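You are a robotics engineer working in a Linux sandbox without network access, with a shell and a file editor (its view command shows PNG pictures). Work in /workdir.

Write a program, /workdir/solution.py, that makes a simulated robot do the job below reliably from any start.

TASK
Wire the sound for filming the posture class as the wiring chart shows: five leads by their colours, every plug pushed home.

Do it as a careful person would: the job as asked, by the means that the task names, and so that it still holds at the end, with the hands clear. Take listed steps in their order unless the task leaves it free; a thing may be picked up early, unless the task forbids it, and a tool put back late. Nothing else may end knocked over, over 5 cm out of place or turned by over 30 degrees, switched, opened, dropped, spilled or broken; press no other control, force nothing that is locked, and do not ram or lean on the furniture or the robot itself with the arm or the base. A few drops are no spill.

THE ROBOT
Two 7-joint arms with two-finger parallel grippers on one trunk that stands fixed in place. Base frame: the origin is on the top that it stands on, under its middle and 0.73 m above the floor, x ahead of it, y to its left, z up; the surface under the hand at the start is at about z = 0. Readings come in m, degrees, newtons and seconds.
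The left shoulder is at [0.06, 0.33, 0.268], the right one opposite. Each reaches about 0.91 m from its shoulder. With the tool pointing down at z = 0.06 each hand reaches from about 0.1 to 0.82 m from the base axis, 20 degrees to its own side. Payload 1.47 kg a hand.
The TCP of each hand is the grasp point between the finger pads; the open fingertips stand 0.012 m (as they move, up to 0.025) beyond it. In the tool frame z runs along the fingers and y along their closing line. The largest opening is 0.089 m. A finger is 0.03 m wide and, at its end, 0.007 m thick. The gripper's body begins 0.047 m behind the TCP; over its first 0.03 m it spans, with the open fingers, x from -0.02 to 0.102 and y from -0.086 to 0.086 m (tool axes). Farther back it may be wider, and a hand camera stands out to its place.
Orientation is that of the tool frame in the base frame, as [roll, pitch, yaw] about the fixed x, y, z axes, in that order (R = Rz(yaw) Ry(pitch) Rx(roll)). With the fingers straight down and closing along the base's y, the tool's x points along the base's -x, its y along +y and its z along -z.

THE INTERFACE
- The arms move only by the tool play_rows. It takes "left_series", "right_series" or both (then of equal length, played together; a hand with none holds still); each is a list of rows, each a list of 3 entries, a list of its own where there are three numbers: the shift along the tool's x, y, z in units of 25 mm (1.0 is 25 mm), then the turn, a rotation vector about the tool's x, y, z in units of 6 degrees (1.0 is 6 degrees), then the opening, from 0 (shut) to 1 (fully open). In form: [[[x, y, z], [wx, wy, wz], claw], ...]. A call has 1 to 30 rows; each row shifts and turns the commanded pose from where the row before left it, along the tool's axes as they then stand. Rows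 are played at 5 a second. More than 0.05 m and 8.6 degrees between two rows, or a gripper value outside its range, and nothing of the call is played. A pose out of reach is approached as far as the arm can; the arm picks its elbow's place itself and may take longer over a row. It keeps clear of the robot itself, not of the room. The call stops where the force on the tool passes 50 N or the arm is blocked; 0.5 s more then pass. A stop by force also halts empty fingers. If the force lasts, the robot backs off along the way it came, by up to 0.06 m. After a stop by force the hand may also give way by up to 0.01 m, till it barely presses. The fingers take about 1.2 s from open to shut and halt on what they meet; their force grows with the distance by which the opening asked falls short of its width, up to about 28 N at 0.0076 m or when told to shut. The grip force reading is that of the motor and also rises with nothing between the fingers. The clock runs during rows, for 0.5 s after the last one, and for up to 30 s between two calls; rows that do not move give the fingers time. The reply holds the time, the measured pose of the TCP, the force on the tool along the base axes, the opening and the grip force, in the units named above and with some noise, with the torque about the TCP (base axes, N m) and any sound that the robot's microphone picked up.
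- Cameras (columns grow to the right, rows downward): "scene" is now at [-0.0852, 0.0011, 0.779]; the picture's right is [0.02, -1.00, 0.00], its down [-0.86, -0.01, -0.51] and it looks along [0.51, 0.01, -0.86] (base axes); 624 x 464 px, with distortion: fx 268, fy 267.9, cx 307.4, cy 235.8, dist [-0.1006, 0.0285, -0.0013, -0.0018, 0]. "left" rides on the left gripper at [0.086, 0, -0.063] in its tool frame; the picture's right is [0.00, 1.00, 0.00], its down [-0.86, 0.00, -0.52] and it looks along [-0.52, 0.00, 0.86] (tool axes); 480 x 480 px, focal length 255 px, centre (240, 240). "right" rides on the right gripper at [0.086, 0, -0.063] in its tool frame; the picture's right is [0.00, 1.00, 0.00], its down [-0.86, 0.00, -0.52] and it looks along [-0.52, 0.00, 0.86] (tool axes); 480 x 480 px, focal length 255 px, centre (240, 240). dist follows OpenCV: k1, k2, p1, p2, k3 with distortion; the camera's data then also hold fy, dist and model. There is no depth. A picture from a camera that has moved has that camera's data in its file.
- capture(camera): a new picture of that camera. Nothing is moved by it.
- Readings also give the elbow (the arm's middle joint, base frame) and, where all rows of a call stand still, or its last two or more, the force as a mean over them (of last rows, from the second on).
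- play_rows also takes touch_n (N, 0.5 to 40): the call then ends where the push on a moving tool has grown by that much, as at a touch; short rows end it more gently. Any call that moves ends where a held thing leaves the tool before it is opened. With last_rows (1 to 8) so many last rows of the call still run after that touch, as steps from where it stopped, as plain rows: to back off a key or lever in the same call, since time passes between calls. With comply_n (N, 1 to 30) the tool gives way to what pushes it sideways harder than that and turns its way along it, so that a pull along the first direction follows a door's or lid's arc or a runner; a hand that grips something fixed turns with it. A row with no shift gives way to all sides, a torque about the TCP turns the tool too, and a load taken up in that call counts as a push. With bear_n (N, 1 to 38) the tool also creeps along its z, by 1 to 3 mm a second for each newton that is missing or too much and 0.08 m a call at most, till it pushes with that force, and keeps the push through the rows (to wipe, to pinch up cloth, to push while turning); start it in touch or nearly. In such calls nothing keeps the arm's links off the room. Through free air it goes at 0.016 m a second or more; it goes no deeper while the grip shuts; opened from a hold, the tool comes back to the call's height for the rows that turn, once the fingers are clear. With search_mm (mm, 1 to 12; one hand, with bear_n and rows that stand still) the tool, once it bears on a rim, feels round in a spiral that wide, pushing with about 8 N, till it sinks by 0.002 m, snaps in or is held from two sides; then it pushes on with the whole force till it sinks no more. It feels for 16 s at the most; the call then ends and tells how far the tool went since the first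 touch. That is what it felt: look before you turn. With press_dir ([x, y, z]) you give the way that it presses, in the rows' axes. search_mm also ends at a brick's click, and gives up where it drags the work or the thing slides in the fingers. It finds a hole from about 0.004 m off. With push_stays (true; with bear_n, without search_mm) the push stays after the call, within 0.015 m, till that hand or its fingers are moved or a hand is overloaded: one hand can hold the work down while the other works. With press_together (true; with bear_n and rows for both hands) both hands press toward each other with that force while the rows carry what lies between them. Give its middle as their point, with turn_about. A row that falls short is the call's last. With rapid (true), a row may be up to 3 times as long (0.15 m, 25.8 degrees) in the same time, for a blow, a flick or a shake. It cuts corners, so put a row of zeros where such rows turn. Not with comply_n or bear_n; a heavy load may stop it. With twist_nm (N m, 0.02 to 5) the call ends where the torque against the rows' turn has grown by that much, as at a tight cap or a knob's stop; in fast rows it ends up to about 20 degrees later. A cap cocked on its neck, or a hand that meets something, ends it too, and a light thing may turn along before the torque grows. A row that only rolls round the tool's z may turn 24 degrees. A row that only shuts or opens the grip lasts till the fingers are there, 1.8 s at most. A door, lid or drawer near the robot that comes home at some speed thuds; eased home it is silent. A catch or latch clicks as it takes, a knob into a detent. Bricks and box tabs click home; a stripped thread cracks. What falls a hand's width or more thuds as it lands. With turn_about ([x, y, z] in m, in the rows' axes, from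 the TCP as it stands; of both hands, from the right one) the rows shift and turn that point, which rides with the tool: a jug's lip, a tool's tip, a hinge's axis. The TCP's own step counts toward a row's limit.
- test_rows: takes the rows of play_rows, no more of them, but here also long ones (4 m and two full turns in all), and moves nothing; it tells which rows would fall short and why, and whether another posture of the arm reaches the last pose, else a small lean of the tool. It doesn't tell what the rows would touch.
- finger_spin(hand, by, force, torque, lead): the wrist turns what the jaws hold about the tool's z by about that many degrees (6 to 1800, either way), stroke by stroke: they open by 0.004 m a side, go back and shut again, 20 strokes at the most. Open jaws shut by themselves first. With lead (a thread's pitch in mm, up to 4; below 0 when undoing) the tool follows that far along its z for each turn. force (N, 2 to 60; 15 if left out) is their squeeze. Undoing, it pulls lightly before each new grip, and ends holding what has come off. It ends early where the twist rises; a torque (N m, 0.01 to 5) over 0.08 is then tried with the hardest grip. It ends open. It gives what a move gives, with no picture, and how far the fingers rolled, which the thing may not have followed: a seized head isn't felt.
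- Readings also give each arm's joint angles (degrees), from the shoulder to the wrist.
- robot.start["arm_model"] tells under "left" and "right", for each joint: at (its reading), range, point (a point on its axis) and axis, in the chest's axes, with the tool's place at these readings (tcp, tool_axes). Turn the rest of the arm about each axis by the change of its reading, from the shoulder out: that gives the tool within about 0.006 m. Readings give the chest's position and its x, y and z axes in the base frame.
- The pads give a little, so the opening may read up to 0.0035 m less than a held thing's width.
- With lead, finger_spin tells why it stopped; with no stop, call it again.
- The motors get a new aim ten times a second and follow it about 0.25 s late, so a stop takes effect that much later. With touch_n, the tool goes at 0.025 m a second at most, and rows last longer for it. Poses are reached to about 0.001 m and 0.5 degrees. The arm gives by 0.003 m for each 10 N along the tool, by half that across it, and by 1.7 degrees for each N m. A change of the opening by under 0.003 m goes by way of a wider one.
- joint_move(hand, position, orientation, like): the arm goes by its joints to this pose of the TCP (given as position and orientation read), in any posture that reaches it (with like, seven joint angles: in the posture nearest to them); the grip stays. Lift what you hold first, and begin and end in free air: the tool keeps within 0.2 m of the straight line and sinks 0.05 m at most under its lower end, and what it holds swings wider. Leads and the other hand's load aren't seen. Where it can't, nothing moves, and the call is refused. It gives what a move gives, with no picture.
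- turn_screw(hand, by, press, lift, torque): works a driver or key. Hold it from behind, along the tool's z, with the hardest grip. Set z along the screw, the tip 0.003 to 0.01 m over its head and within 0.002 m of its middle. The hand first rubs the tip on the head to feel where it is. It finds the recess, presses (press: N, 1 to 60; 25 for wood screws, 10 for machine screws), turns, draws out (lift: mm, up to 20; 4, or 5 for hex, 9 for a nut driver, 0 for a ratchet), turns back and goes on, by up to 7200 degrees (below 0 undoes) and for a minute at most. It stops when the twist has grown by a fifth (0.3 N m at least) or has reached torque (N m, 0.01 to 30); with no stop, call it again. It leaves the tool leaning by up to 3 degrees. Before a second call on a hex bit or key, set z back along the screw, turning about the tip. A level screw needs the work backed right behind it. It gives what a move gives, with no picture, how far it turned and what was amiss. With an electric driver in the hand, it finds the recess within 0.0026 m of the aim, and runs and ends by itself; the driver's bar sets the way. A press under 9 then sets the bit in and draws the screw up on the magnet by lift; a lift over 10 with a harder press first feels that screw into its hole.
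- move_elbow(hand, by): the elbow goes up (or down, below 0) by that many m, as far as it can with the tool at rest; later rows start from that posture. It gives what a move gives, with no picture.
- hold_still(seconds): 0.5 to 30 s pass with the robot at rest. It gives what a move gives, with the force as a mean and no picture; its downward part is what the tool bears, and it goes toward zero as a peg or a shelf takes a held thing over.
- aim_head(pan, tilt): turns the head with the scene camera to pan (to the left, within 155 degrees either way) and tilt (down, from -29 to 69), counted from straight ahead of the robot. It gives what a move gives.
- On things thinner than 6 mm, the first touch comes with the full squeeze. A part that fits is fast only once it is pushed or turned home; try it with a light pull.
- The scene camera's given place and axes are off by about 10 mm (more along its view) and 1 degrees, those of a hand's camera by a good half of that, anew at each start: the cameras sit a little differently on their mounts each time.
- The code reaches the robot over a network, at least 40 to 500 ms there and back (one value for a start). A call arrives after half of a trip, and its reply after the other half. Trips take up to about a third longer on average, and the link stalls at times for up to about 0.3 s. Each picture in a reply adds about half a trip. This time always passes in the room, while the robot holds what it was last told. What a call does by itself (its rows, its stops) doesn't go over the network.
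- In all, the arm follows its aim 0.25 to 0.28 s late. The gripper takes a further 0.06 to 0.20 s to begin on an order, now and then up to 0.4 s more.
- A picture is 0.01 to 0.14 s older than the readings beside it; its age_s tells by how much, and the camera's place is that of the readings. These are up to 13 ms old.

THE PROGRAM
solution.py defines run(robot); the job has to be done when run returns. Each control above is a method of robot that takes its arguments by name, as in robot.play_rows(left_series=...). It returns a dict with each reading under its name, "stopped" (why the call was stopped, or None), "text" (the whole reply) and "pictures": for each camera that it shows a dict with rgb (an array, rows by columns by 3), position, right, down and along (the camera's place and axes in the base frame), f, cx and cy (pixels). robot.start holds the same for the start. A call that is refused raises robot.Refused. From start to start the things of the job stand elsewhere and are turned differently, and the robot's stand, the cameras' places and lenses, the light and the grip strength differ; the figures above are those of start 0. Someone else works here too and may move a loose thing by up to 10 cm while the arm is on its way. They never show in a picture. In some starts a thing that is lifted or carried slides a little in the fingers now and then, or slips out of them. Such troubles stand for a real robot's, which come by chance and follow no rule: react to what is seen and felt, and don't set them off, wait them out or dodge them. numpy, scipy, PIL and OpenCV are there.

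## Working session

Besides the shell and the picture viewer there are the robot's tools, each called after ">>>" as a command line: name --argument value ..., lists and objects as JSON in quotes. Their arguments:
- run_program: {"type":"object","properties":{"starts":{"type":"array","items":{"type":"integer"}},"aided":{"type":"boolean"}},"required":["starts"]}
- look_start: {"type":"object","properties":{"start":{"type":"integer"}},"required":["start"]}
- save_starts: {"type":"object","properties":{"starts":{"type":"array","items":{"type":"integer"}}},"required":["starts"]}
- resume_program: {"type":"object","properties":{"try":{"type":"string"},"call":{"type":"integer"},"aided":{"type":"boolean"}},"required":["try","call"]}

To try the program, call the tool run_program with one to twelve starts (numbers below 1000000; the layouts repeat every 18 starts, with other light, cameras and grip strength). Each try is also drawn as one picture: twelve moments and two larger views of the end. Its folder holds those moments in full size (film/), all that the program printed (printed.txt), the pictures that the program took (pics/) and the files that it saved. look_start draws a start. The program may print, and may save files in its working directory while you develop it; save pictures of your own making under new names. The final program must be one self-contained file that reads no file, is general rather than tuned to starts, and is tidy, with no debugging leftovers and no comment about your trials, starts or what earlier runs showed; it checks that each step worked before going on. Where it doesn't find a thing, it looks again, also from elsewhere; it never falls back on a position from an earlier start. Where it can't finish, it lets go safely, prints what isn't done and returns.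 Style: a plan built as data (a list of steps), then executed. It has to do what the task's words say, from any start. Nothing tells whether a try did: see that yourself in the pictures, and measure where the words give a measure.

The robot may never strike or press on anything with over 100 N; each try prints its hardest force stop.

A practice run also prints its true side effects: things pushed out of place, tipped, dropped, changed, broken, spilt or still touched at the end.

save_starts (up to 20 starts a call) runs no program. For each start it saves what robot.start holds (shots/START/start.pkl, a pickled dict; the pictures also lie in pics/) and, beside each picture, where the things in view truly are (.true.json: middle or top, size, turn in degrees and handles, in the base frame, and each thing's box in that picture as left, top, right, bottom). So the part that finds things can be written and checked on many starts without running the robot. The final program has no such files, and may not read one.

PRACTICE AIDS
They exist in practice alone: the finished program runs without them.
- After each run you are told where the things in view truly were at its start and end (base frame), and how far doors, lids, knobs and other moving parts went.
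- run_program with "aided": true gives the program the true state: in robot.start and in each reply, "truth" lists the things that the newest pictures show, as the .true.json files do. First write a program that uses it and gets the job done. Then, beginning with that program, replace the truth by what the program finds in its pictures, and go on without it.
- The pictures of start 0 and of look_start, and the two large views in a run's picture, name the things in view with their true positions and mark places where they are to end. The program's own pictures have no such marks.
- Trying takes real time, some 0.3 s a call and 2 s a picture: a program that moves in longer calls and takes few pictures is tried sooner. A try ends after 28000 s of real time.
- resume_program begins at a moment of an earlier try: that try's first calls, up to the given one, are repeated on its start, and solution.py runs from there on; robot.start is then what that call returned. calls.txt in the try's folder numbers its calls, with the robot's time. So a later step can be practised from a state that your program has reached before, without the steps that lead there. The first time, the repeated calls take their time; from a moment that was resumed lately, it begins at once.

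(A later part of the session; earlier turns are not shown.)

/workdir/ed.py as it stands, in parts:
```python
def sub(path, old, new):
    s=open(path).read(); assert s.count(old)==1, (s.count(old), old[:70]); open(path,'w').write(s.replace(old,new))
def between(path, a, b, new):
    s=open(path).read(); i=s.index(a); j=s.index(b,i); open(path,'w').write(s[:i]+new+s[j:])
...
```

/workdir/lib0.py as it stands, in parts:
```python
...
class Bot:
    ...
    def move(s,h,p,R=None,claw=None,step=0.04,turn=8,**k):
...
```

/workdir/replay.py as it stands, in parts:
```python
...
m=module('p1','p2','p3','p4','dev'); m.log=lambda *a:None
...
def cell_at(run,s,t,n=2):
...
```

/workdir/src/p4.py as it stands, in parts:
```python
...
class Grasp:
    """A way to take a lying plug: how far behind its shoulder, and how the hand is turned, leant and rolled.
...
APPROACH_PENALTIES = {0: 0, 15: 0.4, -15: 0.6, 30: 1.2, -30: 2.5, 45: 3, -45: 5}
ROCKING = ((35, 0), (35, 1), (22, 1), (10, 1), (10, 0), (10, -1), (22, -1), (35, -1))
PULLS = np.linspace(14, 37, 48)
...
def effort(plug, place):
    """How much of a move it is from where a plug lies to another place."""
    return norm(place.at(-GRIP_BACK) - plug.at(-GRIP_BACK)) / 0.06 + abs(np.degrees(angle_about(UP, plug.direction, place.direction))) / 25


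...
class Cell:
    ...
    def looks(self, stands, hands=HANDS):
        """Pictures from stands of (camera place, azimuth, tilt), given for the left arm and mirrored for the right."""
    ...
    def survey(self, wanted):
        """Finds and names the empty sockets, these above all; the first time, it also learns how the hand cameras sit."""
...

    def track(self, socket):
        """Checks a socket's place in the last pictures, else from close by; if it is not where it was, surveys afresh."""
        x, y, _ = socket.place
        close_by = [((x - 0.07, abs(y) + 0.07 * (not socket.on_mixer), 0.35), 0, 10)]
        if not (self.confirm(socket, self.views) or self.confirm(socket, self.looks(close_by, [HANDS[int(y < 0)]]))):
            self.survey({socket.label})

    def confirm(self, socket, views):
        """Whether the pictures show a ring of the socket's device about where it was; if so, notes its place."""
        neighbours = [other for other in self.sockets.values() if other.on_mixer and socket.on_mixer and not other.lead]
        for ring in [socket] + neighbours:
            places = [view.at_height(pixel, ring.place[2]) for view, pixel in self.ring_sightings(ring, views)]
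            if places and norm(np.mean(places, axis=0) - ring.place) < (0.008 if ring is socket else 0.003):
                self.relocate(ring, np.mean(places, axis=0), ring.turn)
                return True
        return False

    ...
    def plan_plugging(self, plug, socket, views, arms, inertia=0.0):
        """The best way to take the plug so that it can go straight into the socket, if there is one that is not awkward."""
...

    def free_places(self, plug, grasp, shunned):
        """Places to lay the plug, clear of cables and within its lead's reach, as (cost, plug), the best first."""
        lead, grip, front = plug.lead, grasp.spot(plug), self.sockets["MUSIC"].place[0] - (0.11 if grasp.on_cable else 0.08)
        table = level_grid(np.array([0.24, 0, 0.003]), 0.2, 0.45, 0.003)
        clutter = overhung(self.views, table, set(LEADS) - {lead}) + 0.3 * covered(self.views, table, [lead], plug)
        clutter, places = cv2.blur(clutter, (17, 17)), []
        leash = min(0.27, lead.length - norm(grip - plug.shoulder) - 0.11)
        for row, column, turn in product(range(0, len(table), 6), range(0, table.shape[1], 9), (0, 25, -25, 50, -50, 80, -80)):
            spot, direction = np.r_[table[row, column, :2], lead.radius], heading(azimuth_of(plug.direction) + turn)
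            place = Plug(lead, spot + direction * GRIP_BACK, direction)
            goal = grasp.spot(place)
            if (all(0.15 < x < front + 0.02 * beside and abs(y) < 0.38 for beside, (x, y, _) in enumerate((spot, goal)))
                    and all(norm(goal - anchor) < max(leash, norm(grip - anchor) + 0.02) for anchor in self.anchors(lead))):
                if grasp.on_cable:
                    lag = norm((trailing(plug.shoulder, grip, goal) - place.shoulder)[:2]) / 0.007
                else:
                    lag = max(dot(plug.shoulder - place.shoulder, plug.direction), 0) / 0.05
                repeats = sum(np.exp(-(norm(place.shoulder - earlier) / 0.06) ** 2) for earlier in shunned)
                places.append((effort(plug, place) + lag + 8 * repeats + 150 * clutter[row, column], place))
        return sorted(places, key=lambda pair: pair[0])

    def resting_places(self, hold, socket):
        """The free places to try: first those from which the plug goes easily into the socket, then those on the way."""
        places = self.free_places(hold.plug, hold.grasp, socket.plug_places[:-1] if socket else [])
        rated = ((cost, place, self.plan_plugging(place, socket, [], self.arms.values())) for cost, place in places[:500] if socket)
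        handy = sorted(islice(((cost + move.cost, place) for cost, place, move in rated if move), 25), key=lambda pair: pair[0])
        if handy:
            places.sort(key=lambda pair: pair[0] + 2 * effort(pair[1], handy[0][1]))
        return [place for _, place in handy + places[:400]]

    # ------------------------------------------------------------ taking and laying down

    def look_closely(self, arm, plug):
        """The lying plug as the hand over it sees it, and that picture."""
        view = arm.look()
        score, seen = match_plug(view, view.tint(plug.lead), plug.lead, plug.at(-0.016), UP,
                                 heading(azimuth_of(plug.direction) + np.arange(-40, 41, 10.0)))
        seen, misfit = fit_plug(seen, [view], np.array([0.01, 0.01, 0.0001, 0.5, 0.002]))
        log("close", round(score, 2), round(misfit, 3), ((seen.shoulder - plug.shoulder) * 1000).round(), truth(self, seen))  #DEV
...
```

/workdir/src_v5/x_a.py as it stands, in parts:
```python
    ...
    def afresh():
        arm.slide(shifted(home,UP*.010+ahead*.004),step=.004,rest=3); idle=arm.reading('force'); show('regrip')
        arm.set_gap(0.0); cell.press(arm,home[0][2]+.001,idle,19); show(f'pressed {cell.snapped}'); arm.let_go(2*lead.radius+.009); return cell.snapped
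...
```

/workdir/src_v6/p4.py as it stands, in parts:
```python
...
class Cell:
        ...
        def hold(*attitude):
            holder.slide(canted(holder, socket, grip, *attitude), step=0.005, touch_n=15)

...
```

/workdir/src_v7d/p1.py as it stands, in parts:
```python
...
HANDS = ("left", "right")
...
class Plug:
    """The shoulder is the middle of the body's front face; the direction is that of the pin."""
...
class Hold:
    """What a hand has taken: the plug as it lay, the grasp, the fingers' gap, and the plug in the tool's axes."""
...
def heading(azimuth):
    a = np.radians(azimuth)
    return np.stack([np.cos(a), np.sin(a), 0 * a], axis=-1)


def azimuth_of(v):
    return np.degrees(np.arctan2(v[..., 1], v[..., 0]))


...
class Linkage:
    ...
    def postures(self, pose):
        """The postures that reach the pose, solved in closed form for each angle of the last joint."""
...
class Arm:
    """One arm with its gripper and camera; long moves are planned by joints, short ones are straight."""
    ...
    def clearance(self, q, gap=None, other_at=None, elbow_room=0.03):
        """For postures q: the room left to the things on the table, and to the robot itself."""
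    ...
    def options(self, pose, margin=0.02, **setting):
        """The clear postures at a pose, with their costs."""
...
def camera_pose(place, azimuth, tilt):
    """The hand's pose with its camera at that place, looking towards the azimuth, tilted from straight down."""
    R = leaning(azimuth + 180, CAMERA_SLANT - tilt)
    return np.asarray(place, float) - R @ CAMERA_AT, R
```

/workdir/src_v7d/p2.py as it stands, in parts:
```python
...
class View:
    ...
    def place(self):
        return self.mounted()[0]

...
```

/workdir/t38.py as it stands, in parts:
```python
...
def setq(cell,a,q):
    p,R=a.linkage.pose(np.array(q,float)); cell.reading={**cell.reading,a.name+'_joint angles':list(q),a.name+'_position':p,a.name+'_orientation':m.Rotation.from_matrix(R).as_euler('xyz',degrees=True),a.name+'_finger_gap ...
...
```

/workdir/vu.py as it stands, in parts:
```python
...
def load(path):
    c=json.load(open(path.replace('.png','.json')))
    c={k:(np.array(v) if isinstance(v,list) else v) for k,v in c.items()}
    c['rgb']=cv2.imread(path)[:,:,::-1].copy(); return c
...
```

```bash
cd /workdir && cat src/p3.py; grep -n "PANELS = " -B30 -A22 src/p1.py
```

```text
# ---------------------------------------------------------------- plugs

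def match_plug(view, tint, lead, spot, normal, directions):
    """The plug near the spot, square to the normal and in one of the directions, that best suits the colour."""
    r = lead.radius
    t, u = np.meshgrid(np.arange(0.012, -0.0461, -0.001), np.abs(np.arange(-0.016, 0.0161, 0.001)), indexing="ij")
    inside = [(t < -0.001) & (t > -BODY / 2) & (u < r - 0.001), (t < -BODY / 2) & (t > -BODY) & (u < r - 0.001),
              (t < -BODY - 0.003) & (u < 0.002)]
    outside = [(t > 0.003) & (u < r), (t < 0) & (t > -BODY) & (u > r + 0.003), (t < -BODY - 0.006) & (u > 0.0055) & (u < r + 0.004)]
    pattern = sum(sign * zone / zone.sum() for sign, zones in ((1, inside), (-1, outside)) for zone in zones) / 3
    best = -np.inf, None
    for direction in directions:
        grid = sheet(spot, direction, np.cross(normal, direction), 0.046, 0.026, 0.001)
        _, score, _, (j, i) = cv2.minMaxLoc(cv2.matchTemplate(view.sample(tint, grid), pattern.astype(np.float32), cv2.TM_CCORR))
        if score > best[0]:
            best = score, Plug(lead, grid[i + 12, j + 16], direction)
    return best


def lying_plugs(view, lead):
    """Plugs of the lead that seem to lie on the table in this picture, as (score, plug)."""
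    tint, unhidden = view.tint(lead), view.unhidden
    table = level_grid(np.array([0.24, 0, lead.radius]), 0.36, 0.64, 0.002)
    steep = norm((table - view.place)[..., :2]) < 1.2 * view.place[2]
    plump = cv2.GaussianBlur(view.sample(tint, table), (0, 0), lead.radius / 0.003) * steep
    found = []
    for row, column, _ in peaks(plump, 0.55, 9)[:30]:
        score, plug = match_plug(view, tint, lead, grid_point(table, row, column), UP, heading(np.arange(0, 360, 10.0)))
        if score > 0.6 and view.sample(unhidden, plug.at(np.linspace(-0.04, 0.008, 7))[None]).min() > 0.5:
            found.append((score, plug))
    return found


def outline_distance(view, pixels, plug, stretch, radius):
    """How far each pixel lies outside the picture of a stretch of the plug's axis, thickened to a cylinder."""
    ends = plug.at(np.array(stretch))
    across = unit(np.cross(plug.direction, ends[0] - view.place))
    circle = np.radians(np.arange(0, 360, 7.5))[:, None]
    rim = radius * (np.cos(circle) * across + np.sin(circle) * np.cross(plug.direction, across))
    outline = view.project(ends[:, None] + rim).reshape(-1, 2)
    (x0, y0), (x1, y1) = view.project(ends[0] + rim[0]), view.project(ends[1] + rim[0])
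    (x2, y2), (x3, y3) = view.project(ends[0] - rim[0]), view.project(ends[1] - rim[0])
    sides = np.array([np.arctan2(x1 - x0, y0 - y1), np.arctan2(x3 - x2, y2 - y3)])
    angles = np.r_[sides, sides + np.pi, sides.mean() + circle[::2, 0]]
    normals = np.stack([np.cos(angles), np.sin(angles)])
    return (pixels @ normals - (outline @ normals).max(axis=0)).max(axis=1)


def fit_plug(guess, views, leeway):
    """Fits the plug's outline to its colour in the pictures; gives the plug and how much of the colour is amiss.

    The leeway says how freely the fit may leave the guess: along, sideways, upwards, in yaw and in pitch.
    """
    lead, plug = guess.lead, guess
    side = unit(np.cross(UP, guess.direction))
    axes = np.stack([guess.direction, side, np.cross(guess.direction, side)], axis=1)

    def moved(x):
        return Plug(lead, guess.shoulder + axes @ x[:3], unit(axes @ np.r_[1, x[3:5]]))

    def patch(view, reach):
        corners = view.project(plug.at(np.array([-BODY - RELIEF, 0])))
        scale = view.focal / norm(plug.shoulder - view.place)
        border = 1.5 * scale * (lead.radius + reach)
        low, high = np.clip([corners.min(axis=0) - border, corners.max(axis=0) + border], 0, len(view.rgb) - 1).astype(int)
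        pixels = np.mgrid[low[0]:high[0] + 1, low[1]:high[1] + 1].reshape(2, -1).T
        columns, rows = pixels.T
        others = sum(view.tint(other)[rows, columns] for other in LEADS if other != lead)
        use = (view.unhidden[rows, columns] > 0) & (others < 0.25)
        use &= outline_distance(view, pixels, plug, (-BODY, 0), lead.radius) < scale * reach + 1
        if dot(view.place - plug.shoulder, plug.direction) > 0:
            use &= outline_distance(view, pixels, plug, (0, lead.pin), lead.radius / 3) > 1.5
        return view, pixels[use], view.tint(lead)[rows, columns][use]

    def misses(x, softness):
        trial, errors = moved(x), []
        for (view, pixels, tint), swell in zip(patches, x[5:]):
            outside = np.minimum(outline_distance(view, pixels, trial, (-BODY, 0), lead.radius),
                                 outline_distance(view, pixels, trial, (-BODY - RELIEF, -BODY), lead.radius * 0.55))
            errors.append(0.5 - 0.5 * np.tanh((outside - swell * 1000) / softness) - tint)
        return np.concatenate(errors + [x[:5] / leeway, x[5:] * 2000])

    x = np.zeros(5 + len(views))
    for reach, softness in ((0.006, 2.5), (0.003, 1.2)):
        patches = [patch(view, reach) for view in views]
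        if min(len(pixels) for _, pixels, _ in patches) < 60:
            return guess, 1.0
        fit = least_squares(misses, x, args=(softness,), x_scale=[0.001] * 3 + [0.05] * 2 + [0.001] * len(views), max_nfev=12)
        x, plug = fit.x, moved(fit.x)
    return plug, float(np.mean(fit.fun ** 2))


def held_plug(view, guess):
    """The plug between the pads, from its outline in the holding hand's picture; None if it does not show there.

    The picture tells its place along its axis and across the pads, but not how deep it sits between them.
    """
    lead, side, step = guess.lead, view.hand_pose[1][:, 1], 0.0002
    along, across = np.arange(-0.044, 0.044, step), np.arange(-0.013, 0.013, step)
    bulge = np.sqrt(np.maximum(lead.radius ** 2 - across ** 2, 0))[:, None] * np.cross(side, guess.direction)
    flat = guess.at(along)[:, None] + across[:, None] * side
    shades = np.sqrt(view.rgb.astype(np.float32))

    def rise(profile, reach):
        return ndimage.convolve1d(profile, np.r_[np.ones(reach), 0, -np.ones(reach)] / reach, axis=0)

    face = (flat + bulge)[:, np.abs(across) < 0.8 * lead.radius]
    fading = -rise(np.quantile(view.sample(view.tint(lead), face), 0.5, axis=1), 20) * (np.abs(along) < 0.014)
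    if fading.max() < 0.25:
        return None
    sharp = np.median(norm(rise(view.sample(shades, face), 4)), axis=1)
    shoulder = along[np.argmax(sharp * np.exp(-((along - along[fading.argmax()] + 0.0005) / 0.003) ** 2))]
    edges = np.sqrt(norm(ndimage.gaussian_filter(view.sample(shades, flat), (8, 1.5, 0), order=(0, 1, 0))))
    ahead = np.r_[np.arange(-0.026, -0.001, 0.001), np.arange(0.002, lead.pin - 0.003, 0.001)]
    half = np.where(ahead < 0, lead.radius, lead.pin_radius)
    offset, slope = (grid.reshape(-1, 1) for grid in np.meshgrid(np.arange(-0.0025, 0.0026, 0.0001), np.arange(-0.08, 0.081, 0.01)))
    scores = -3 * slope[:, 0] ** 2
    for sign in (-1, 1):
        places = np.broadcast_arrays((shoulder + ahead - along[0]) / step, (offset + slope * ahead + sign * half - across[0]) / step)
        scores = scores + ndimage.map_coordinates(edges, places, order=1).mean(axis=1)
    best = scores.argmax()
    return Plug(lead, guess.at(shoulder) + side * offset[best], unit(guess.direction + side * slope[best]))


def colouring(views, points, leads, plug=None):
    """For each picture: how surely the points have the colour of these leads, the plug aside; NaN where they are hidden."""
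    layers = np.full((len(views), *points.shape[:-1]), np.nan, np.float32)
    for layer, view in zip(layers, views):
        colour = sum(view.sample(view.tint(lead), points) for lead in leads)
        if plug is not None:
            pixels = view.project(points).reshape(-1, 2)
            own = np.minimum(outline_distance(view, pixels, plug, (-BODY, 0), plug.lead.radius + 0.002),
                             outline_distance(view, pixels, plug, (-BODY - RELIEF, -BODY), 0.0055))
            colour = colour - (own < 0.5).reshape(colour.shape) * view.sample(view.tint(plug.lead), points)
        np.copyto(layer, np.clip(2.5 * colour - 0.5, 0, 1), where=view.sample(view.unhidden, points) > 0.5)
    return layers


def covered(views, points, leads, plug=None):
    """How surely a cable runs through the points, going by two in three of the pictures that show them."""
    layers = colouring(views, points, leads, plug)
    shown = np.isfinite(layers).sum(axis=0)
    if not views:
        return shown
    return np.where(shown > len(views) // 4, np.take_along_axis(np.sort(layers, axis=0), shown[None] // 3, axis=0)[0], 0.0)


def overhung(views, points, leads):
    """The share of the pictures in which a cable lies on the points or hangs before them."""
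    layers = colouring(views, points, leads)
    return np.nansum(layers, axis=0) / np.maximum(np.isfinite(layers).sum(axis=0), 1)


def follow_cable(views, lead, point, direction, length):
    """Follows a cable by its colour from a point where it runs in that direction; gives points 1 cm apart.

    Two pictures do not tell its height, so with no more than that it is taken to run level.
    """
    spread, course = np.arange(-0.8, 0.81, 0.05), []
    aside, rise = (grid.reshape(-1, 1) for grid in np.meshgrid(spread, spread if len(views) > 2 else [0.0]))
    while len(course) < length / 0.01:
        left = heading(azimuth_of(direction) + 90)
        fan = unit(direction + aside * left + rise * np.cross(direction, left))
        support = covered(views, point + fan[:, None] * np.linspace(0.003, 0.021, 10)[:, None], [lead]).mean(axis=1)
        if support.max() < 0.35 or point[2] + 0.01 * direction[2] < -0.005:
            break
        best = fan[np.argmax(support * (fan @ direction))]
        direction = unit((support ** 6 * (fan @ best > 0.95)) @ fan)
        point = np.maximum(point + direction * 0.01, [-np.inf, -np.inf, CABLE_RADIUS])
        course.append(point)
    return course


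def cable_behind(views, plug, length):
    return follow_cable(views, plug.lead, np.r_[plug.at(-BODY - RELIEF)[:2], CABLE_RADIUS], -plug.direction, length)


def overlaid(views, lead):
    """How much each other lead lies on top of this one: its colour where the lead's own has a short gap."""
    totals = dict.fromkeys(LEADS, 0.0)
    table = level_grid(np.array([0.24, 0, 0.004]), 0.2, 0.46, 0.001)
    for view in views:
        own = (view.sample(view.tint(lead), table) > 0.3).astype(np.uint8)
        gaps = cv2.morphologyEx(own, cv2.MORPH_CLOSE, np.ones((3, 31), np.uint8)) - own
        gaps = gaps * view.sample(view.unhidden, table)
        for other in LEADS:
            totals[other] += (view.sample(view.tint(other), table) * gaps).sum() * (other != lead) / len(views)
    return totals


40-    """A lead's colour and length, and the size of the plugs at its ends."""
41-    colour: str
42-    hue: float
43-    saturation: float
44-    length: float
45-    radius: float
46-    pin: float
47-    pin_radius: float
48-
49-
50-@dataclass(frozen=True)
51-class Panel:
52-    """What surrounds a socket: its height, its lettering's size, and blocks (from, to, half width, top) behind it.
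53-
54-    A light device can be held safely by its sides in one hand.
55-    """
56-    top: float
57-    lettering: tuple
58-    blocks: tuple
59-    light: bool = False
60-
61-
62-RED = Lead("red", 3, 0.52, 0.61, 0.0075, 0.030, 0.0032)
63-YELLOW = Lead("yellow", 51, 0.56, 0.49, 0.006, 0.014, 0.0018)
64-GREEN = Lead("green", 124, 0.34, 0.45, 0.006, 0.014, 0.0018)
65-BLUE = Lead("blue", 222, 0.44, 0.45, 0.006, 0.014, 0.0018)
66-PURPLE = Lead("purple", 267, 0.35, 0.54, 0.0075, 0.030, 0.0032)
67-LEADS = (RED, YELLOW, GREEN, BLUE, PURPLE)
68-
69-MIXER_BLOCKS = ((-0.025, 0.086, 0.024, 0.049), (0.03, 0.086, 0.024, 0.06))
70:PANELS = {
71-    "MIC OUT": Panel(0.0427, (0.031, 0.0056), ((-0.025, 0.086, 0.035, 0.043), (0.025, 0.086, 0.025, 0.186))),
72-    "CLIP OUT": Panel(0.0388, (0.031, 0.005), ((-0.025, 0.076, 0.035, 0.039), (0.055, 0.076, 0.035, 0.116)), light=True),
73-    "MUSIC OUT": Panel(0.0327, (0.031, 0.0042), ((-0.025, 0.076, 0.031, 0.033), (0.04, 0.076, 0.031, 0.11)), light=True),
74-    "CAM IN": Panel(0.031, (0.029, 0.0058), ((-0.025, 0.086, 0.034, 0.031), (0.022, 0.086, 0.042, 0.115))),
75-    "SPKR IN": Panel(0.071, (0.031, 0.0056), ((-0.026, 0.076, 0.036, 0.071), (0.035, 0.076, 0.02, 0.082))),
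76-    "CLIP": Panel(0.0489, (0.019, 0.0058), MIXER_BLOCKS),
77-    "MIC": Panel(0.0489, (0.015, 0.0058), MIXER_BLOCKS),
78-    "MUSIC": Panel(0.0489, (0.0265, 0.0058), MIXER_BLOCKS),
79-    "SPKR": Panel(0.0489, (0.0225, 0.0058), MIXER_BLOCKS),
80-    "CAM": Panel(0.0489, (0.0185, 0.0058), MIXER_BLOCKS),
81-}
82-
83-
84-@dataclass
85-class Socket:
86-    """A socket, the plug that stands in it, and what has been tried for it so far."""
87-    label: str
88-    place: np.ndarray
89-    turn: float
90-    lead: Lead = None
91-    home: bool = False
92-    proud: float = 0.0
```

```bash
cd /workdir && cat replay.py; sed -n 1,38p src/p1.py; grep -n "def camera_pose" -A10 src/p1.py; grep -n "^class Arm" -A260 src/p1.py
```

```text
from off import *
from vu import load
from pv import pictures
import os,re,sys
m=module('p1','p2','p3','p4','dev'); m.log=lambda *a:None
def view(cell,f,gap=0.089):
    h='left' if 'left' in f else 'right'; arm=cell.arms[h]; v0=m.View(cell.robot.start['pictures'][h],arm); v=m.View(load(f),arm)
    p0,R0=cell.start_pose[h]; Rt=v.given_axes@v0.given_axes.T@R0; v.hand_pose=(v.given_place-Rt@R0.T@(v0.given_place-p0),Rt); v.gap=gap; return v
def cell_at(run,s,t,n=2):
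    cell=m.Cell(FakeRobot(pickle.load(open(f'shots/{s%18}/start.pkl','rb')))); cell.start_pose={h:a.pose for h,a in cell.arms.items()}
    P=pictures(run,s); c=f'v/cell{run}_{s}.pkl'; arms=list(cell.arms.values())
    if not os.path.exists(c):
        t0=[float(l.split()[-1]) for l in open(f'runs/{run:03d}_start{s}/log.txt') if l.startswith('==')][0]; V=[view(cell,f) for (_,tt),f in P if tt<t0][:18]
        S=[(v,p) for v in V for p in m.find_rings(v,np.array([0.45,0,0.045]),0.15,0.58,scales=(0.93,1.1))]
        for tol in (0.014,0.004): G=m.group_sightings(S,tol,2); m.calibrate(arms,G)
        K=m.name_sockets(m.group_sightings(S,0.002,2),.25)
        pickle.dump(({k:(x.place,x.turn) for k,x in K.items()},[(a.mount,m.colour_cast([v for v in V if v.arm is a])) for a in arms]),open(c,'wb'))
    K,A=pickle.load(open(c,'rb')); cell.sockets={k:m.Socket(k,*x) for k,x in K.items()}
    for a,(mo,w) in zip(arms,A): a.mount,a.white=mo,w
    now=0
    for l in open(f'runs/{run:03d}_start{s}/log.txt'):
        if l.startswith('=='): now=float(l.split()[-1]); lead=[x for x in m.LEADS if x.colour==l.split()[1]][0]
        if now>=t-1: break
        if l.startswith('DONE'): cell.sockets[re.match(r'DONE (.*) (True|False)',l)[1]].lead=lead
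    cell.views=[view(cell,f) for (c,tt),f in P if tt>t+.2 and load(f)['position'][2]>.3][:n]
    return cell
L={l.colour[0]:l for l in m.LEADS}
def why(cell,plug):
    out={}
    for g in m.SHIFTING_GRASPS:
        if not cell.has_room(g,plug): k='room'
        elif g.crowding(plug,cell.views)>60: k='crowd'
        else:
            pose=g.pose(plug); k=''
            for a in cell.arms.values():
                for i,(ps,mg) in enumerate(m.picking_stops(pose,pose[0][2]+.04)):
                    q=a.linkage.postures(ps)
                    if not len(q): k+=f' ik{i}'; break
                    th,ro=a.clearance(q[::3],gap=g.gap(plug.lead),other_at=m.Arm.PARKED)
                    if not ((th>mg)&(ro>.005)).any(): k+=f' thing{i}' if not (th>mg).any() else f' robot{i}'; break
                else: k+=' ok'
        out[k]=out.get(k,0)+1
    return out
if __name__=='__main__':
  for a in sys.argv[2:]:
    s,t,c=a.split(':'); cell=cell_at(int(sys.argv[1]),int(s),float(t))
    for p in cell.loose_plugs(L[c],cell.views)[:2]:
        print(a,p.shoulder.round(3),round(m.azimuth_of(p.direction)),'dev %.3f'%m.box_distance(p.at(-.014),cell.device_boxes()),why(cell,p))
"""Wires the sound for the posture class: five leads, each plug pushed home in its socket.

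Each plug is taken from the table with a leaning hand, turned upright, lined up over its socket by
that hand's camera, felt into the hole with light taps and pushed until it snaps home.
Lengths are in metres and angles in degrees; a pose is a pair (position, rotation matrix).
"""
from contextlib import suppress
from dataclasses import dataclass, field, replace
from functools import cache, cached_property, partial
from itertools import combinations, cycle, islice, permutations, product

import cv2
import numpy as np
from PIL import Image, ImageDraw, ImageFont
from scipy import ndimage
from scipy.optimize import least_squares, linear_sum_assignment
from scipy.spatial.transform import Rotation

UP = np.array([0.0, 0.0, 1.0])
STILL = (np.zeros(3), np.zeros(3))
HANDS = ("left", "right")
FULL_GAP = 0.089
FINGER_END = 0.025
FINGER_HALF = 0.015
FINGER_THICK = 0.007
CAMERA_AT = np.array([0.086, 0.0, -0.063])
CAMERA_SLANT = 31.2
CARRY_HEIGHT = 0.165

BODY = 0.028
RELIEF = 0.010
CABLE_RADIUS = 0.0025
RING_RADIUS = 0.0083
HOLE_RADII = (0.0022, 0.0036)
LABEL_AHEAD = 0.0162


@dataclass(frozen=True)
538:def camera_pose(place, azimuth, tilt):
539-    """The hand's pose with its camera at that place, looking towards the azimuth, tilted from straight down."""
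540-    R = leaning(azimuth + 180, CAMERA_SLANT - tilt)
541-    return np.asarray(place, float) - R @ CAMERA_AT, R
542-
543-
325:class Arm:
326-    """One arm with its gripper and camera; long moves are planned by joints, short ones are straight."""
327-
328-    TRUNK = [(-0.02, 0, 0, 0.03, 0.03, 0.9), (0.0, 0, 0, 0.09, 0.03, 0.13), (0.02, 0, 0, 0.05, 0.05, 0.07)]
329-    PARKED = np.array([-65.0, -20, 0, 125, 0, 76, 0])
330-
331-    def __init__(self, cell, name):
332-        start = cell.robot.start
333-        self.cell, self.name, self.side = cell, name, 1 if name == "left" else -1
334-        self.linkage = Linkage(start["arm_model"][name], UP * start["chest position"][2])
335-        self.opening = min(self.gap, FULL_GAP)
336-        self.mount, self.white = np.zeros(6), np.ones(3)
337-        self.holding = None
338-
339-    def reading(self, what):
340-        return np.array(self.cell.reading[f"{self.name}_{what}"])
341-
342-    @property
343-    def pose(self):
344-        return self.reading("position"), Rotation.from_euler("xyz", self.reading("orientation"), degrees=True).as_matrix()
345-
346-    @property
347-    def joints(self):
348-        return self.reading("joint angles")
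349-
350-    @property
351-    def gap(self):
352-        return float(self.reading("finger_gap"))
353-
354-    @property
355-    def other(self):
356-        return self.cell.arms[HANDS[self.side > 0]]
357-
358-    def clearance(self, q, gap=None, other_at=None, elbow_room=0.03):
359-        """For postures q: the room left to the things on the table, and to the robot itself."""
360-        centres, radii = self.linkage.balls(q, self.gap if gap is None else gap)
361-        links = len(Linkage.LINK_RADII)
362-        spare = np.where(np.arange(len(radii)) < links, elbow_room, 0.0)
363-        things = box_distance(centres, self.cell.obstacles()) - radii - spare
364-        big = radii > 0.02
365-        things[..., big] = np.minimum(things, centres[..., 2] - radii - spare)[..., big]
366-        trunk = box_distance(centres, self.TRUNK) - radii
367-        base, base_radii = self.linkage.base_balls(q)
368-        own = norm(centres[..., links - 2:, None, :] - base[..., None, :, :]) - radii[links - 2:, None] - base_radii - 0.012
369-        other_at = self.other.joints if other_at is None else other_at
370-        theirs, their_radii = (np.concatenate(parts) for parts in zip(self.other.linkage.balls(other_at, self.other.gap),
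371-                                                                      self.other.linkage.base_balls(other_at)))
372-        mine, coarse = radii > 0.0075, their_radii > 0.0085
373-        apart = norm(centres[..., mine, None, :] - theirs[coarse]) - radii[mine, None] - their_radii[coarse] - 0.025
374-        return things.min(axis=-1), np.minimum.reduce([trunk.min(axis=-1), own.min(axis=(-1, -2)), apart.min(axis=(-1, -2))])
375-
376-    def options(self, pose, margin=0.02, **setting):
377-        """The clear postures at a pose, with their costs."""
378-        q = self.linkage.postures(pose)
379-        if not len(q):
380-            return q, np.zeros(0)
381-        q = q[np.argsort(self.linkage.strain(q))][:120][::1 + (len(q) > 60)]
382-        things, robot = self.clearance(q, **setting)
383-        clear = (things > margin) & (robot > 0.005)
384-        return q[clear], (self.linkage.strain(q) + 3 * np.exp(-np.maximum(robot, 0) / 0.025))[clear]
385-
386-    def line_is_clear(self, a, b, held=None, **setting):
387-        """Whether a straight line of the joints is free; with a plug in the hand it must also be easy on the lead."""
388-        q = a + (b - a) * np.linspace(0, 1, int(np.abs(b - a).max() / 3) + 3)[:, None]
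389-        p, _ = self.linkage.pose(q)
390-        if p[:, 2].min() < min(p[0, 2], p[-1, 2], 0.2) - 0.045 or self.cell.among_leads(p[1:-1], p[[0, -1], 0].max()).any():
391-            return False
392-        if held is not None and not self.carries_gently(q, held):
393-            return False
394-        return all(room.min() > min(enough, room[0] - 0.002, room[-1] - 0.002)
395-                   for room, enough in zip(self.clearance(q, **setting), (0.02, 0.003)))
396-
397-    def carries_gently(self, q, held):
398-        """Whether the plug keeps near its direct way and within its lead's reach, without twirling or hitting things."""
399-        p, R = self.linkage.pose(q)
400-        grip, tip = p + apply(R, held.at(-BODY)), p + apply(R, held.at(held.lead.pin))
401-        chord = grip[0] + (grip[-1] - grip[0]) * np.linspace(0, 1, 15)[:, None]
402-        twirl = turn_between(R[:-1], R[1:]).sum()
403-        room = np.minimum(box_distance(tip, self.cell.obstacles()), tip[:, 2])
404-        spans = [norm(grip - anchor) for anchor in self.cell.anchors(held.lead)]
405-        return (norm(grip[:, None] - chord).min(axis=1).max() < 0.09 and twirl < 200
406-                and room.min() > min(0.03, room[0] - 0.004, room[-1] - 0.004)
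407-                and all(span.max() < max(span[0], span[-1], 0.26) + 0.015 for span in spans))
408-
409-    def joint_move(self, q):
410-        p, R = self.linkage.pose(q)
411-        reply = self.cell.call("joint_move", hand=self.name, position=p.tolist(), like=q.tolist(),
412-                               orientation=Rotation.from_matrix(R).as_euler("xyz", degrees=True).tolist())
413-        if reply["stopped"]:
414-            raise Setback(f"the {self.name} arm was stopped on its way: {reply['stopped']}")
415-        if self.holding and norm(self.reading("force")) > 4.5:
416-            self.holding.caught = True
417-            raise Setback(f"the {self.holding.plug.lead.colour} lead is caught on something")
418-
419-    def swing(self, q):
420-        """Goes to a posture in a straight line of the joints, in stretches short enough to stay on it."""
421-        count = int(np.max(np.abs(q - self.joints) / ([65] * 6 + [150]))) + 1
422-        for goal in np.linspace(self.joints, q, count + 1)[1:]:
423-            try:
424-                self.joint_move(goal)
425-            except Refusal:
426-                for nearer in np.linspace(self.joints, goal, 4)[1:]:
427-                    self.joint_move(nearer)
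428-                log("split helped")  #DEV
429-
430-    def ways(self, goals):
431-        """Clear ways from the present posture to any of the goals: first the direct ones, then detours."""
432-        held = self.holding and self.holding.held
433-        for i, goal in enumerate(goals):
434-            if self.line_is_clear(self.joints, goal, held):
435-                yield i, [goal]
436-        chance = np.random.default_rng(0)
437-        for spread, (i, goal) in product((12, 25, 45, 30), enumerate(goals[:3])):
438-            now = self.joints
439-            vias = now + (goal - now) * chance.uniform(0.1, 0.9, (150, 1)) + chance.normal(0, spread, (150, 7))
440-            vias = np.clip(vias, self.linkage.low + 10, self.linkage.high - 10)
441-            (things, robot), places = self.clearance(vias), self.linkage.pose(vias)[0]
442-            usable = (things > 0.04) & (robot > 0.015) & (vias[:, 5] > 15) & (places[:, 2] > 0.1) & ~self.cell.among_leads(places)
443-            if held:
444-                start, end = (self.linkage.pose(q)[0] for q in (now, goal))
445-                usable &= norm(places - start) + norm(places - end) < norm(end - start) + 0.1
446-            vias = vias[usable]
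447-            vias = vias[np.argsort(norm(vias - now) + norm(vias - goal))][:24]
448-            firsts, lasts = [], []
449-            for via in vias:
450-                first, last = self.line_is_clear(now, via, held), self.line_is_clear(via, goal, held)
451-                firsts, lasts = firsts + [via] * first, lasts + [via] * last
452-                if first and last and self.line_is_clear(self.joints, via, held):
453-                    yield i, [via, goal]
454-            for first, last in product(firsts[:5], lasts[:5]):
455-                if not held and self.line_is_clear(first, last) and self.line_is_clear(self.joints, first):
456-                    yield i, [first, last, goal]
457-
458-    def travel(self, goals):
459-        """Goes through free air to one of these postures, the earlier ones preferred; gives its number."""
460-        for i, way in islice(self.ways(goals), 8):
461-            try:
462-                for q in way:
463-                    self.swing(q)
464-                return i
465-            except Refusal:
466-                continue
467-        raise Setback(f"the {self.name} arm has no clear way")
468-
469-    def go(self, pose):
470-        q, costs = self.options(pose)
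471-        self.travel(q[np.argsort(costs + norm(q - self.joints) / 150)][:30:4])
472-
473-    def routes(self, stops, **setting):
474-        """Smooth chains of postures through stops of (pose, margin), with their costs: one for each last posture."""
475-        chains, total = np.zeros((1, 0, 7)), np.zeros(1)
476-        for pose, margin in stops:
477-            q, costs = self.options(pose, margin, **setting)
478-            step = q[:, None] - chains[:, -1] if chains.size else np.zeros((len(q), 1, 7))
479-            sums = total + np.where(np.abs(step).max(axis=-1, initial=0) < 40, dot(step, step) / 60 ** 2, np.inf)
480-            reached = np.isfinite(sums).any(axis=1)
481-            if not reached.any():
482-                return np.zeros((0, len(stops), 7)), np.zeros(0)
483-            chains = np.concatenate([chains[sums.argmin(axis=1)], q[:, None]], axis=1)[reached]
484-            total = (sums.min(axis=1) + costs / len(stops))[reached]
485-        return chains, total
486-
487-    def play(self, rows, **limits):
488-        """Plays rows of (shift, turn) in the tool's axes; tells whether something stopped them."""
489-        series = [[(np.asarray(shift) / 0.025).tolist(), (np.asarray(turn) / 6).tolist(), self.opening / FULL_GAP]
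490-                  for shift, turn in rows]
491-        return bool(self.cell.call("play_rows", **{f"{self.name}_series": series}, **limits)["stopped"])
492-
493-    def slide(self, pose, step=0.02, rest=0, **limits):
494-        """Moves straight to a pose nearby and rests there for some rows; tells whether something stopped the hand."""
495-        p, R = self.pose
496-        turn = Rotation.from_matrix(R.T @ pose[1]).as_rotvec(degrees=True)
497-        count = int(np.clip(np.ceil(max(norm(pose[0] - p) / step, norm(turn) / 5)), 1, 30 - rest))
498-        along = [R @ Rotation.from_rotvec(turn * i / count, degrees=True).as_matrix() for i in range(count)]
499-        return self.play([(Ri.T @ (pose[0] - p) / count, turn / count) for Ri in along] + [STILL] * rest, **limits)
500-
501-    def set_gap(self, gap):
502-        if gap != self.opening:
503-            self.opening = gap
504-            self.play([STILL])
505-
506-    def check_hold(self):
507-        if self.holding and self.gap < 0.75 * self.holding.gap:
508-            raise Setback(f"the {self.holding.plug.lead.colour} plug has slipped from the pads")
509-
510-    def let_go(self, gap):
511-        self.holding = None
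512-        self.set_gap(gap)
513-
514-    def look(self):
515-        return View(self.cell.call("capture", camera=self.name)["pictures"][self.name], self)
516-
517-    def rise(self, height):
518-        p, R = self.pose
519-        if p[2] < height - 0.005:
520-            self.slide((p + UP * (height - p[2]), R))
521-
522-    def draw_back(self, place):
523-        """Draws the open hand back to a place, feeling for a loop of cable round the fingers and swerving out of it."""
524-        R = self.pose[1]
525-        for swerve in ((0, 0, 0), (0, 0.06, 0), (0, -0.06, 0), (0.06, 0, 0), (-0.06, 0, 0)):
526-            if not self.slide((place + R @ swerve, R), touch_n=2.5):
527-                return
528-            log("SNAG", (self.pose[0] - place).round(3), brief(self)); self.look()  #DEV
529-            self.slide(shifted(self.pose, R[:, 2] * 0.02))
530-        raise Setback("a cable holds the hand back")
531-
532-    def park(self):
533-        """Takes the arm up and out to its own side, away from the other's work."""
534-        if np.abs(self.joints[:6] - self.PARKED[:6]).max() > 8:
535-            self.travel([np.r_[self.PARKED[:6], np.clip(self.joints[6], -160, 160)]])
536-
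537-
538-def camera_pose(place, azimuth, tilt):
539-    """The hand's pose with its camera at that place, looking towards the azimuth, tilted from straight down."""
540-    R = leaning(azimuth + 180, CAMERA_SLANT - tilt)
541-    return np.asarray(place, float) - R @ CAMERA_AT, R
542-
543-
```

```bash
cd /workdir && cat > t55.py <<'E'
from t38 import *
import time
cell=cell_at(51,85,950.8); socket=cell.sockets['SPKR IN']; print(socket.place.round(3))
for a in cell.arms.values(): setq(cell,a,m.Arm.PARKED)
x,y,_=socket.place; arm=cell.arms['right']
for back,z,aside,tilt in ((.07,.35,.07,10),(.12,.35,.07,18),(.16,.35,.07,25),(.16,.35,0,25),(.12,.35,0,18),(.2,.35,0.03,30),(.16,.3,0.03,28)):
    pose=m.camera_pose((x-back,-(abs(y)+aside),z),0,tilt); q=arm.linkage.postures(pose)
    print(back,z,aside,tilt,len(q),len(arm.options(pose)[0]), [np.round(c.max(),3) for c in arm.clearance(q)] if len(q) else None)
for (x,y,az) in ((.25,-.427,-90),(.231,-.388,-70),(.331,-.233,-40),(.345,-.325,-60),(.125,-.157,-140)):
    plug=m.Plug(m.PURPLE,np.array([x,y,.0075]),m.heading(az)); t=time.time()
    places=cell.free_places(plug,m.Grasp(.014,180,25),[]); t1=time.time()
    for name,sel in (('500',places[:500]),('wide',places[500::7])):
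        t2=time.time(); out=[]
        for i,(c,p) in enumerate(sel):
            mv=cell.plan_plugging(p,socket,[],cell.arms.values())
            if mv: out.append((round(c,1),round(mv.cost,1),p.shoulder.round(2)[:2].tolist(),round(float(m.azimuth_of(p.direction)))))
            if len(out)>=25: break
        print((x,y,az),len(places),name,len(sel),len(out),round(time.time()-t2),sorted(out,key=lambda o:o[0]+o[1])[:3])
E
timeout 550 python3 t55.py 2>&1 | tail -30 | cut -c1-260
```

```text
[ 0.544 -0.346  0.07 ]
0.07 0.35 0.07 10 43 0 [np.float64(0.0), np.float64(0.32)]
0.12 0.35 0.07 18 62 0 [np.float64(0.002), np.float64(0.27)]
0.16 0.35 0.07 25 67 34 [np.float64(0.023), np.float64(0.231)]
0.16 0.35 0 25 71 36 [np.float64(0.076), np.float64(0.22)]
0.12 0.35 0 18 65 32 [np.float64(0.067), np.float64(0.261)]
0.2 0.35 0.03 30 73 37 [np.float64(0.075), np.float64(0.184)]
0.16 0.3 0.03 28 65 33 [np.float64(0.043), np.float64(0.21)]
(0.25, -0.427, -90) 2072 500 500 3 51 [(np.float64(6.3), np.float64(18.4), [0.2, -0.34], -170), (np.float64(9.3), np.float64(18.0), [0.19, -0.26], -170), (np.float64(9.2), np.float64(20.9), [0.22, -0.26], -170)]
(0.25, -0.427, -90) 2072 wide 225 5 15 [(np.float64(17.1), np.float64(11.2), [0.22, -0.04], -170), (np.float64(16.5), np.float64(12.1), [0.15, -0.12], -170), (np.float64(20.1), np.float64(11.2), [0.19, 0.04], -170)]
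(0.231, -0.388, -70) 2100 500 500 0 43 []
(0.231, -0.388, -70) 2100 wide 229 0 15 []
(0.331, -0.233, -40) 2128 500 500 0 29 []
(0.331, -0.233, -40) 2128 wide 233 0 11 []
(0.345, -0.325, -60) 2128 500 500 0 32 []
(0.345, -0.325, -60) 2128 wide 233 0 10 []
(0.125, -0.157, -140) 2016 500 500 25 39 [(np.float64(3.9), np.float64(11.5), [0.15, -0.07], -165), (np.float64(3.6), np.float64(12.0), [0.15, -0.1], -165), (np.float64(4.3), np.float64(11.4), [0.17, -0.07], -165)]
(0.125, -0.157, -140) 2016 wide 217 17 15 [(np.float64(7.4), np.float64(11.2), [0.2, 0.01], -165), (np.float64(8.5), np.float64(10.9), [0.19, 0.07], -165), (np.float64(7.8), np.float64(11.8), [0.21, -0.05], 140)]
```

```bash
cd /workdir && cat > /tmp/e.py <<'E'
from ed import *
between(p4,'    def track(self, socket):','    def confirm(self','''    def track(self, socket):
        """Checks a socket's place in the last pictures, else from close by; if it is not where it was, surveys afresh."""
        x, y, _ = socket.place
        stands = [((x - 0.07, abs(y) + 0.07 * (not socket.on_mixer), 0.35), 0, 10), ((x - 0.13, abs(y), 0.35), 0, 19)]
        close_by = (self.looks([stand], [HANDS[int(y < 0)]]) for stand in stands)
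        if not (self.confirm(socket, self.views) or any(self.confirm(socket, views) for views in close_by)):
            self.survey({socket.label})

''')
sub(p4,'''    def free_places(self, plug, grasp, shunned):
        """Places to lay the plug, clear of cables and within its lead's reach, as (cost, plug), the best first."""''','''    def free_places(self, plug, grasp, shunned, turns):
        """Places to lay the plug, turned so, clear of cables and within its lead's reach, as (cost, plug), the best first."""''')
sub(p4,'range(0, table.shape[1], 9), (0, 25, -25, 50, -50, 80, -80)):','range(0, table.shape[1], 9), turns):')
between(p4,'    def resting_places(self','    # ------------------------------------------------------------ taking','''    def handy_places(self, places, socket):
        """Some of the first of these places from which the plug goes easily into the socket, the best first."""
        rated = ((cost, place, self.plan_plugging(place, socket, [], self.arms.values())) for cost, place in places if socket)
        return sorted(islice(((cost + move.cost, place) for cost, place, move in rated if move), 25), key=lambda pair: pair[0])

    def resting_places(self, hold, socket):
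        """The free places to try: first the handy ones, then those on the way to one, which may take several turns."""
        free = partial(self.free_places, hold.plug, hold.grasp, socket.plug_places[:-1] if socket else [])
        places = free(EASY_TURNS)
        handy = self.handy_places(places[:500], socket)
        aims = handy or self.handy_places(free(EASY_TURNS + WIDE_TURNS)[::11], socket)
        if aims:
            places.sort(key=lambda pair: pair[0] + 2 * effort(pair[1], aims[0][1]))
        return [place for _, place in handy + places[:400]]

''')
sub(p4,'ROCKING = ','EASY_TURNS, WIDE_TURNS = (0, 25, -25, 50, -50, 80, -80), (110, -110, 145, -145, 180)\nROCKING = ')
E
cat ed.py; PYTHONPATH=. python3 /tmp/e.py; grep -n "def track" -A10 src/p4.py; grep -n "def handy_places" -A20 src/p4.py
cat > t56.py <<'E'
from t38 import *
import time
cell=cell_at(51,85,950.8); socket=cell.sockets['SPKR IN']; print(socket.place.round(3))
for a in cell.arms.values(): setq(cell,a,m.Arm.PARKED)
for (x,y,az) in ((.231,-.388,-70),(.331,-.233,-40),(.345,-.325,-60)):
    plug=m.Plug(m.PURPLE,np.array([x,y,.0075]),m.heading(az)); t=time.time()
    P=cell.resting_places(m.Hold(plug,m.Grasp(.014,180,25),.015,plug),socket)
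    print((x,y,az),round(time.time()-t),[(p.shoulder.round(2)[:2].tolist(),round(float(m.azimuth_of(p.direction)))) for p in P[:4]+P[20:200:60]])
E
timeout 550 python3 t56.py 2>&1 | tail -30 | cut -c1-300
```

```text
def sub(path, old, new):
    s=open(path).read(); assert s.count(old)==1, (s.count(old), old[:70]); open(path,'w').write(s.replace(old,new))
def between(path, a, b, new):
    s=open(path).read(); i=s.index(a); j=s.index(b,i); open(path,'w').write(s[:i]+new+s[j:])
p1,p2,p3,p4=('src/p%d.py'%i for i in (1,2,3,4))
321:    def track(self, socket):
322-        """Checks a socket's place in the last pictures, else from close by; if it is not where it was, surveys afresh."""
323-        x, y, _ = socket.place
324-        stands = [((x - 0.07, abs(y) + 0.07 * (not socket.on_mixer), 0.35), 0, 10), ((x - 0.13, abs(y), 0.35), 0, 19)]
325-        close_by = (self.looks([stand], [HANDS[int(y < 0)]]) for stand in stands)
326-        if not (self.confirm(socket, self.views) or any(self.confirm(socket, views) for views in close_by)):
327-            self.survey({socket.label})
328-
329-    def confirm(self, socket, views):
330-        """Whether the pictures show a ring of the socket's device about where it was; if so, notes its place."""
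331-        neighbours = [other for other in self.sockets.values() if other.on_mixer and socket.on_mixer and not other.lead]
489:    def handy_places(self, places, socket):
490-        """Some of the first of these places from which the plug goes easily into the socket, the best first."""
491-        rated = ((cost, place, self.plan_plugging(place, socket, [], self.arms.values())) for cost, place in places if socket)
492-        return sorted(islice(((cost + move.cost, place) for cost, place, move in rated if move), 25), key=lambda pair: pair[0])
493-
494-    def resting_places(self, hold, socket):
495-        """The free places to try: first the handy ones, then those on the way to one, which may take several turns."""
496-        free = partial(self.free_places, hold.plug, hold.grasp, socket.plug_places[:-1] if socket else [])
497-        places = free(EASY_TURNS)
498-        handy = self.handy_places(places[:500], socket)
499-        aims = handy or self.handy_places(free(EASY_TURNS + WIDE_TURNS)[::11], socket)
500-        if aims:
501-            places.sort(key=lambda pair: pair[0] + 2 * effort(pair[1], aims[0][1]))
502-        return [place for _, place in handy + places[:400]]
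503-
504-    # ------------------------------------------------------------ taking and laying down
505-
506-    def look_closely(self, arm, plug):
507-        """The lying plug as the hand over it sees it, and that picture."""
508-        view = arm.look()
509-        score, seen = match_plug(view, view.tint(plug.lead), plug.lead, plug.at(-0.016), UP,
[ 0.544 -0.346  0.07 ]
(0.231, -0.388, -70) 64 [([0.21, -0.37], -150), ([0.22, -0.37], -150), ([0.19, -0.37], -150), ([0.21, -0.38], -120), ([0.25, -0.38], -70), ([0.22, -0.38], -45), ([0.34, -0.33], -70)]
(0.331, -0.233, -40) 51 [([0.26, -0.35], 40), ([0.23, -0.38], -120), ([0.23, -0.35], -120), ([0.26, -0.32], 40), ([0.24, -0.29], 40), ([0.18, -0.33], -120), ([0.19, -0.33], -90)]
(0.345, -0.325, -60) 77 [([0.23, -0.29], -140), ([0.19, -0.27], -140), ([0.24, -0.29], -140), ([0.21, -0.29], -140), ([0.23, -0.37], -140), ([0.27, -0.3], -60), ([0.27, -0.33], -60)]
```

```bash
cd /workdir && ls runs | tail -22; ls runs/050*/ runs/050*/pics | head -40; cut -c1-220 runs/050*/log.txt | tail -30; python3 - <<'E'
import json,glob
for f in sorted(glob.glob('shots/16/pics/*scene*.true.json')):
    T=json.load(open(f)); T=T if isinstance(T,list) else T.get('things',T)
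    for t in T: print({k:v for k,v in t.items() if k not in('box',)})
E
```

```text
041_start60
042_start52
043_start52
044_start52
045_start52
046_start60
047_start60
048_start60
049_start60
050_start52
051_start72
051_start73
051_start74
051_start75
051_start76
051_start77
051_start78
051_start79
051_start80
051_start84
051_start85
051_start86
runs/050_start52/:
calls.txt
film
film.png
log.txt
pics
printed.txt
solution.py

runs/050_start52/pics:
101_right.json
101_right.png
107_right.json
107_right.png
canting -3 0.09 0.02 0
canting -10 0.09 0.02 8.3
canting -10 0.09 0.03 8.0
canting -10 0.09 0.04 7.9
canting -16 0.09 0.02 0
canting -16 0.09 0.03 0
canting -16 0.09 0.04 0
at device [ 0.3 -0.4 0.5] F=[-0.4, 1.4, 1.4] gap=0.0717 
MOVED video camera t 148.3 total [-10. 1. 2.] 1.0
canted [-1. -0. -3.] 0.0 [-61. -27. 92. 158. 63. 25. 150.] F=[0.1, -1.3, -5.8] gap=0.07 
MOVED video camera t 151.7 total [-47. 4. 6.] 6.0
canted [-0. -2. 2.] 0.0 [-31. -18. 65. 168. 48. 16. 158.] F=[-0.1, -0.6, -8.4] gap=0.07 
MOVED video camera t 155.8 total [-82. 28. 1.] -13.0
STOP 155.8 play_rows stopped in row 14 (right hand): the force on the tool passed its limit at 50 N (the readings are from after the stop); the commanded pose is now the measured one
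MOVED video camera t 160.0 total [-77. 38. 1.] -18.0
put back [-47. -10. 10.] F=[-0.5, -4.4, 0.4] gap=0.0001 the force on t
{'name': 'red lead', 'centre': [0.243, -0.057, 0.003], 'corners': [[0.21, -0.325, 0.007], [0.21, -0.325, 0.007], [0.274, 0.212, 0.007], [0.274, 0.212, 0.007]], 'top_z': 0.007}
{'name': 'red plug', 'centre': [0.277, 0.244, 0.007], 'size': [0.015, 0.015, 0.068], 'yaw': -5.0, 'tilt': 90, 'foot_top_z': [-0.001, 0.016]}
{'name': 'red plug', 'centre': [0.206, -0.357, 0.007], 'size': [0.015, 0.015, 0.068], 'yaw': 172.0, 'tilt': 90, 'foot_top_z': [-0.001, 0.016]}
{'name': 'yellow lead', 'centre': [0.2, 0.076, 0.003], 'corners': [[0.187, 0.291, 0.006], [0.212, -0.138, 0.007], [0.212, -0.138, 0.007], [0.187, 0.291, 0.006]], 'top_z': 0.007}
{'name': 'yellow plug', 'centre': [0.186, 0.315, 0.006], 'size': [0.012, 0.012, 0.052], 'yaw': 5.0, 'tilt': 90, 'foot_top_z': [-0.001, 0.013]}
{'name': 'yellow plug', 'centre': [0.214, -0.162, 0.006], 'size': [0.012, 0.012, 0.052], 'yaw': -165.0, 'tilt': 89, 'foot_top_z': [-0.001, 0.014]}
{'name': 'green lead', 'centre': [0.377, -0.092, 0.003], 'corners': [[0.359, 0.108, 0.006], [0.393, -0.291, 0.008], [0.393, -0.291, 0.008], [0.359, 0.108, 0.006]], 'top_z': 0.008}
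{'name': 'green plug', 'centre': [0.357, 0.132, 0.006], 'size': [0.012, 0.012, 0.052], 'yaw': 6.0, 'tilt': 90, 'foot_top_z': [-0.001, 0.013]}
{'name': 'green plug', 'centre': [0.396, -0.314, 0.007], 'size': [0.012, 0.012, 0.052], 'yaw': -139.0, 'tilt': 87, 'foot_top_z': [-0.001, 0.014]}
{'name': 'blue lead', 'centre': [0.223, -0.111, 0.004], 'corners': [[0.167, -0.28, 0.006], [0.167, -0.28, 0.006], [0.33, -0.04, 0.007], [0.259, -0.005, 0.006]], 'top_z': 0.007}
{'name': 'blue plug', 'centre': [0.35, -0.054, 0.006], 'size': [0.012, 0.012, 0.052], 'yaw': 57.0, 'tilt': 89, 'foot_top_z': [-0.002, 0.015]}
{'name': 'blue plug', 'centre': [0.161, -0.303, 0.006], 'size': [0.012, 0.012, 0.052], 'yaw': -12.0, 'tilt': 90, 'foot_top_z': [-0.001, 0.013]}
{'name': 'purple lead', 'centre': [0.32, -0.028, 0.003], 'corners': [[0.325, 0.207, 0.007], [0.316, -0.263, 0.007], [0.316, -0.263, 0.007], [0.325, 0.207, 0.007]], 'top_z': 0.007}
{'name': 'purple plug', 'centre': [0.325, 0.239, 0.007], 'size': [0.015, 0.015, 0.068], 'yaw': 178.0, 'tilt': 90, 'foot_top_z': [-0.001, 0.016]}
{'name': 'purple plug', 'centre': [0.316, -0.295, 0.007], 'size': [0.015, 0.015, 0.068], 'yaw': 0.0, 'tilt': 90, 'foot_top_z': [-0.001, 0.016]}
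{'name': 'music player', 'centre': [0.456, 0.102, 0.054], 'size': [0.062, 0.1, 0.109], 'yaw': -92.0, 'tilt': 0, 'foot_top_z': [0.0, 0.109]}
```

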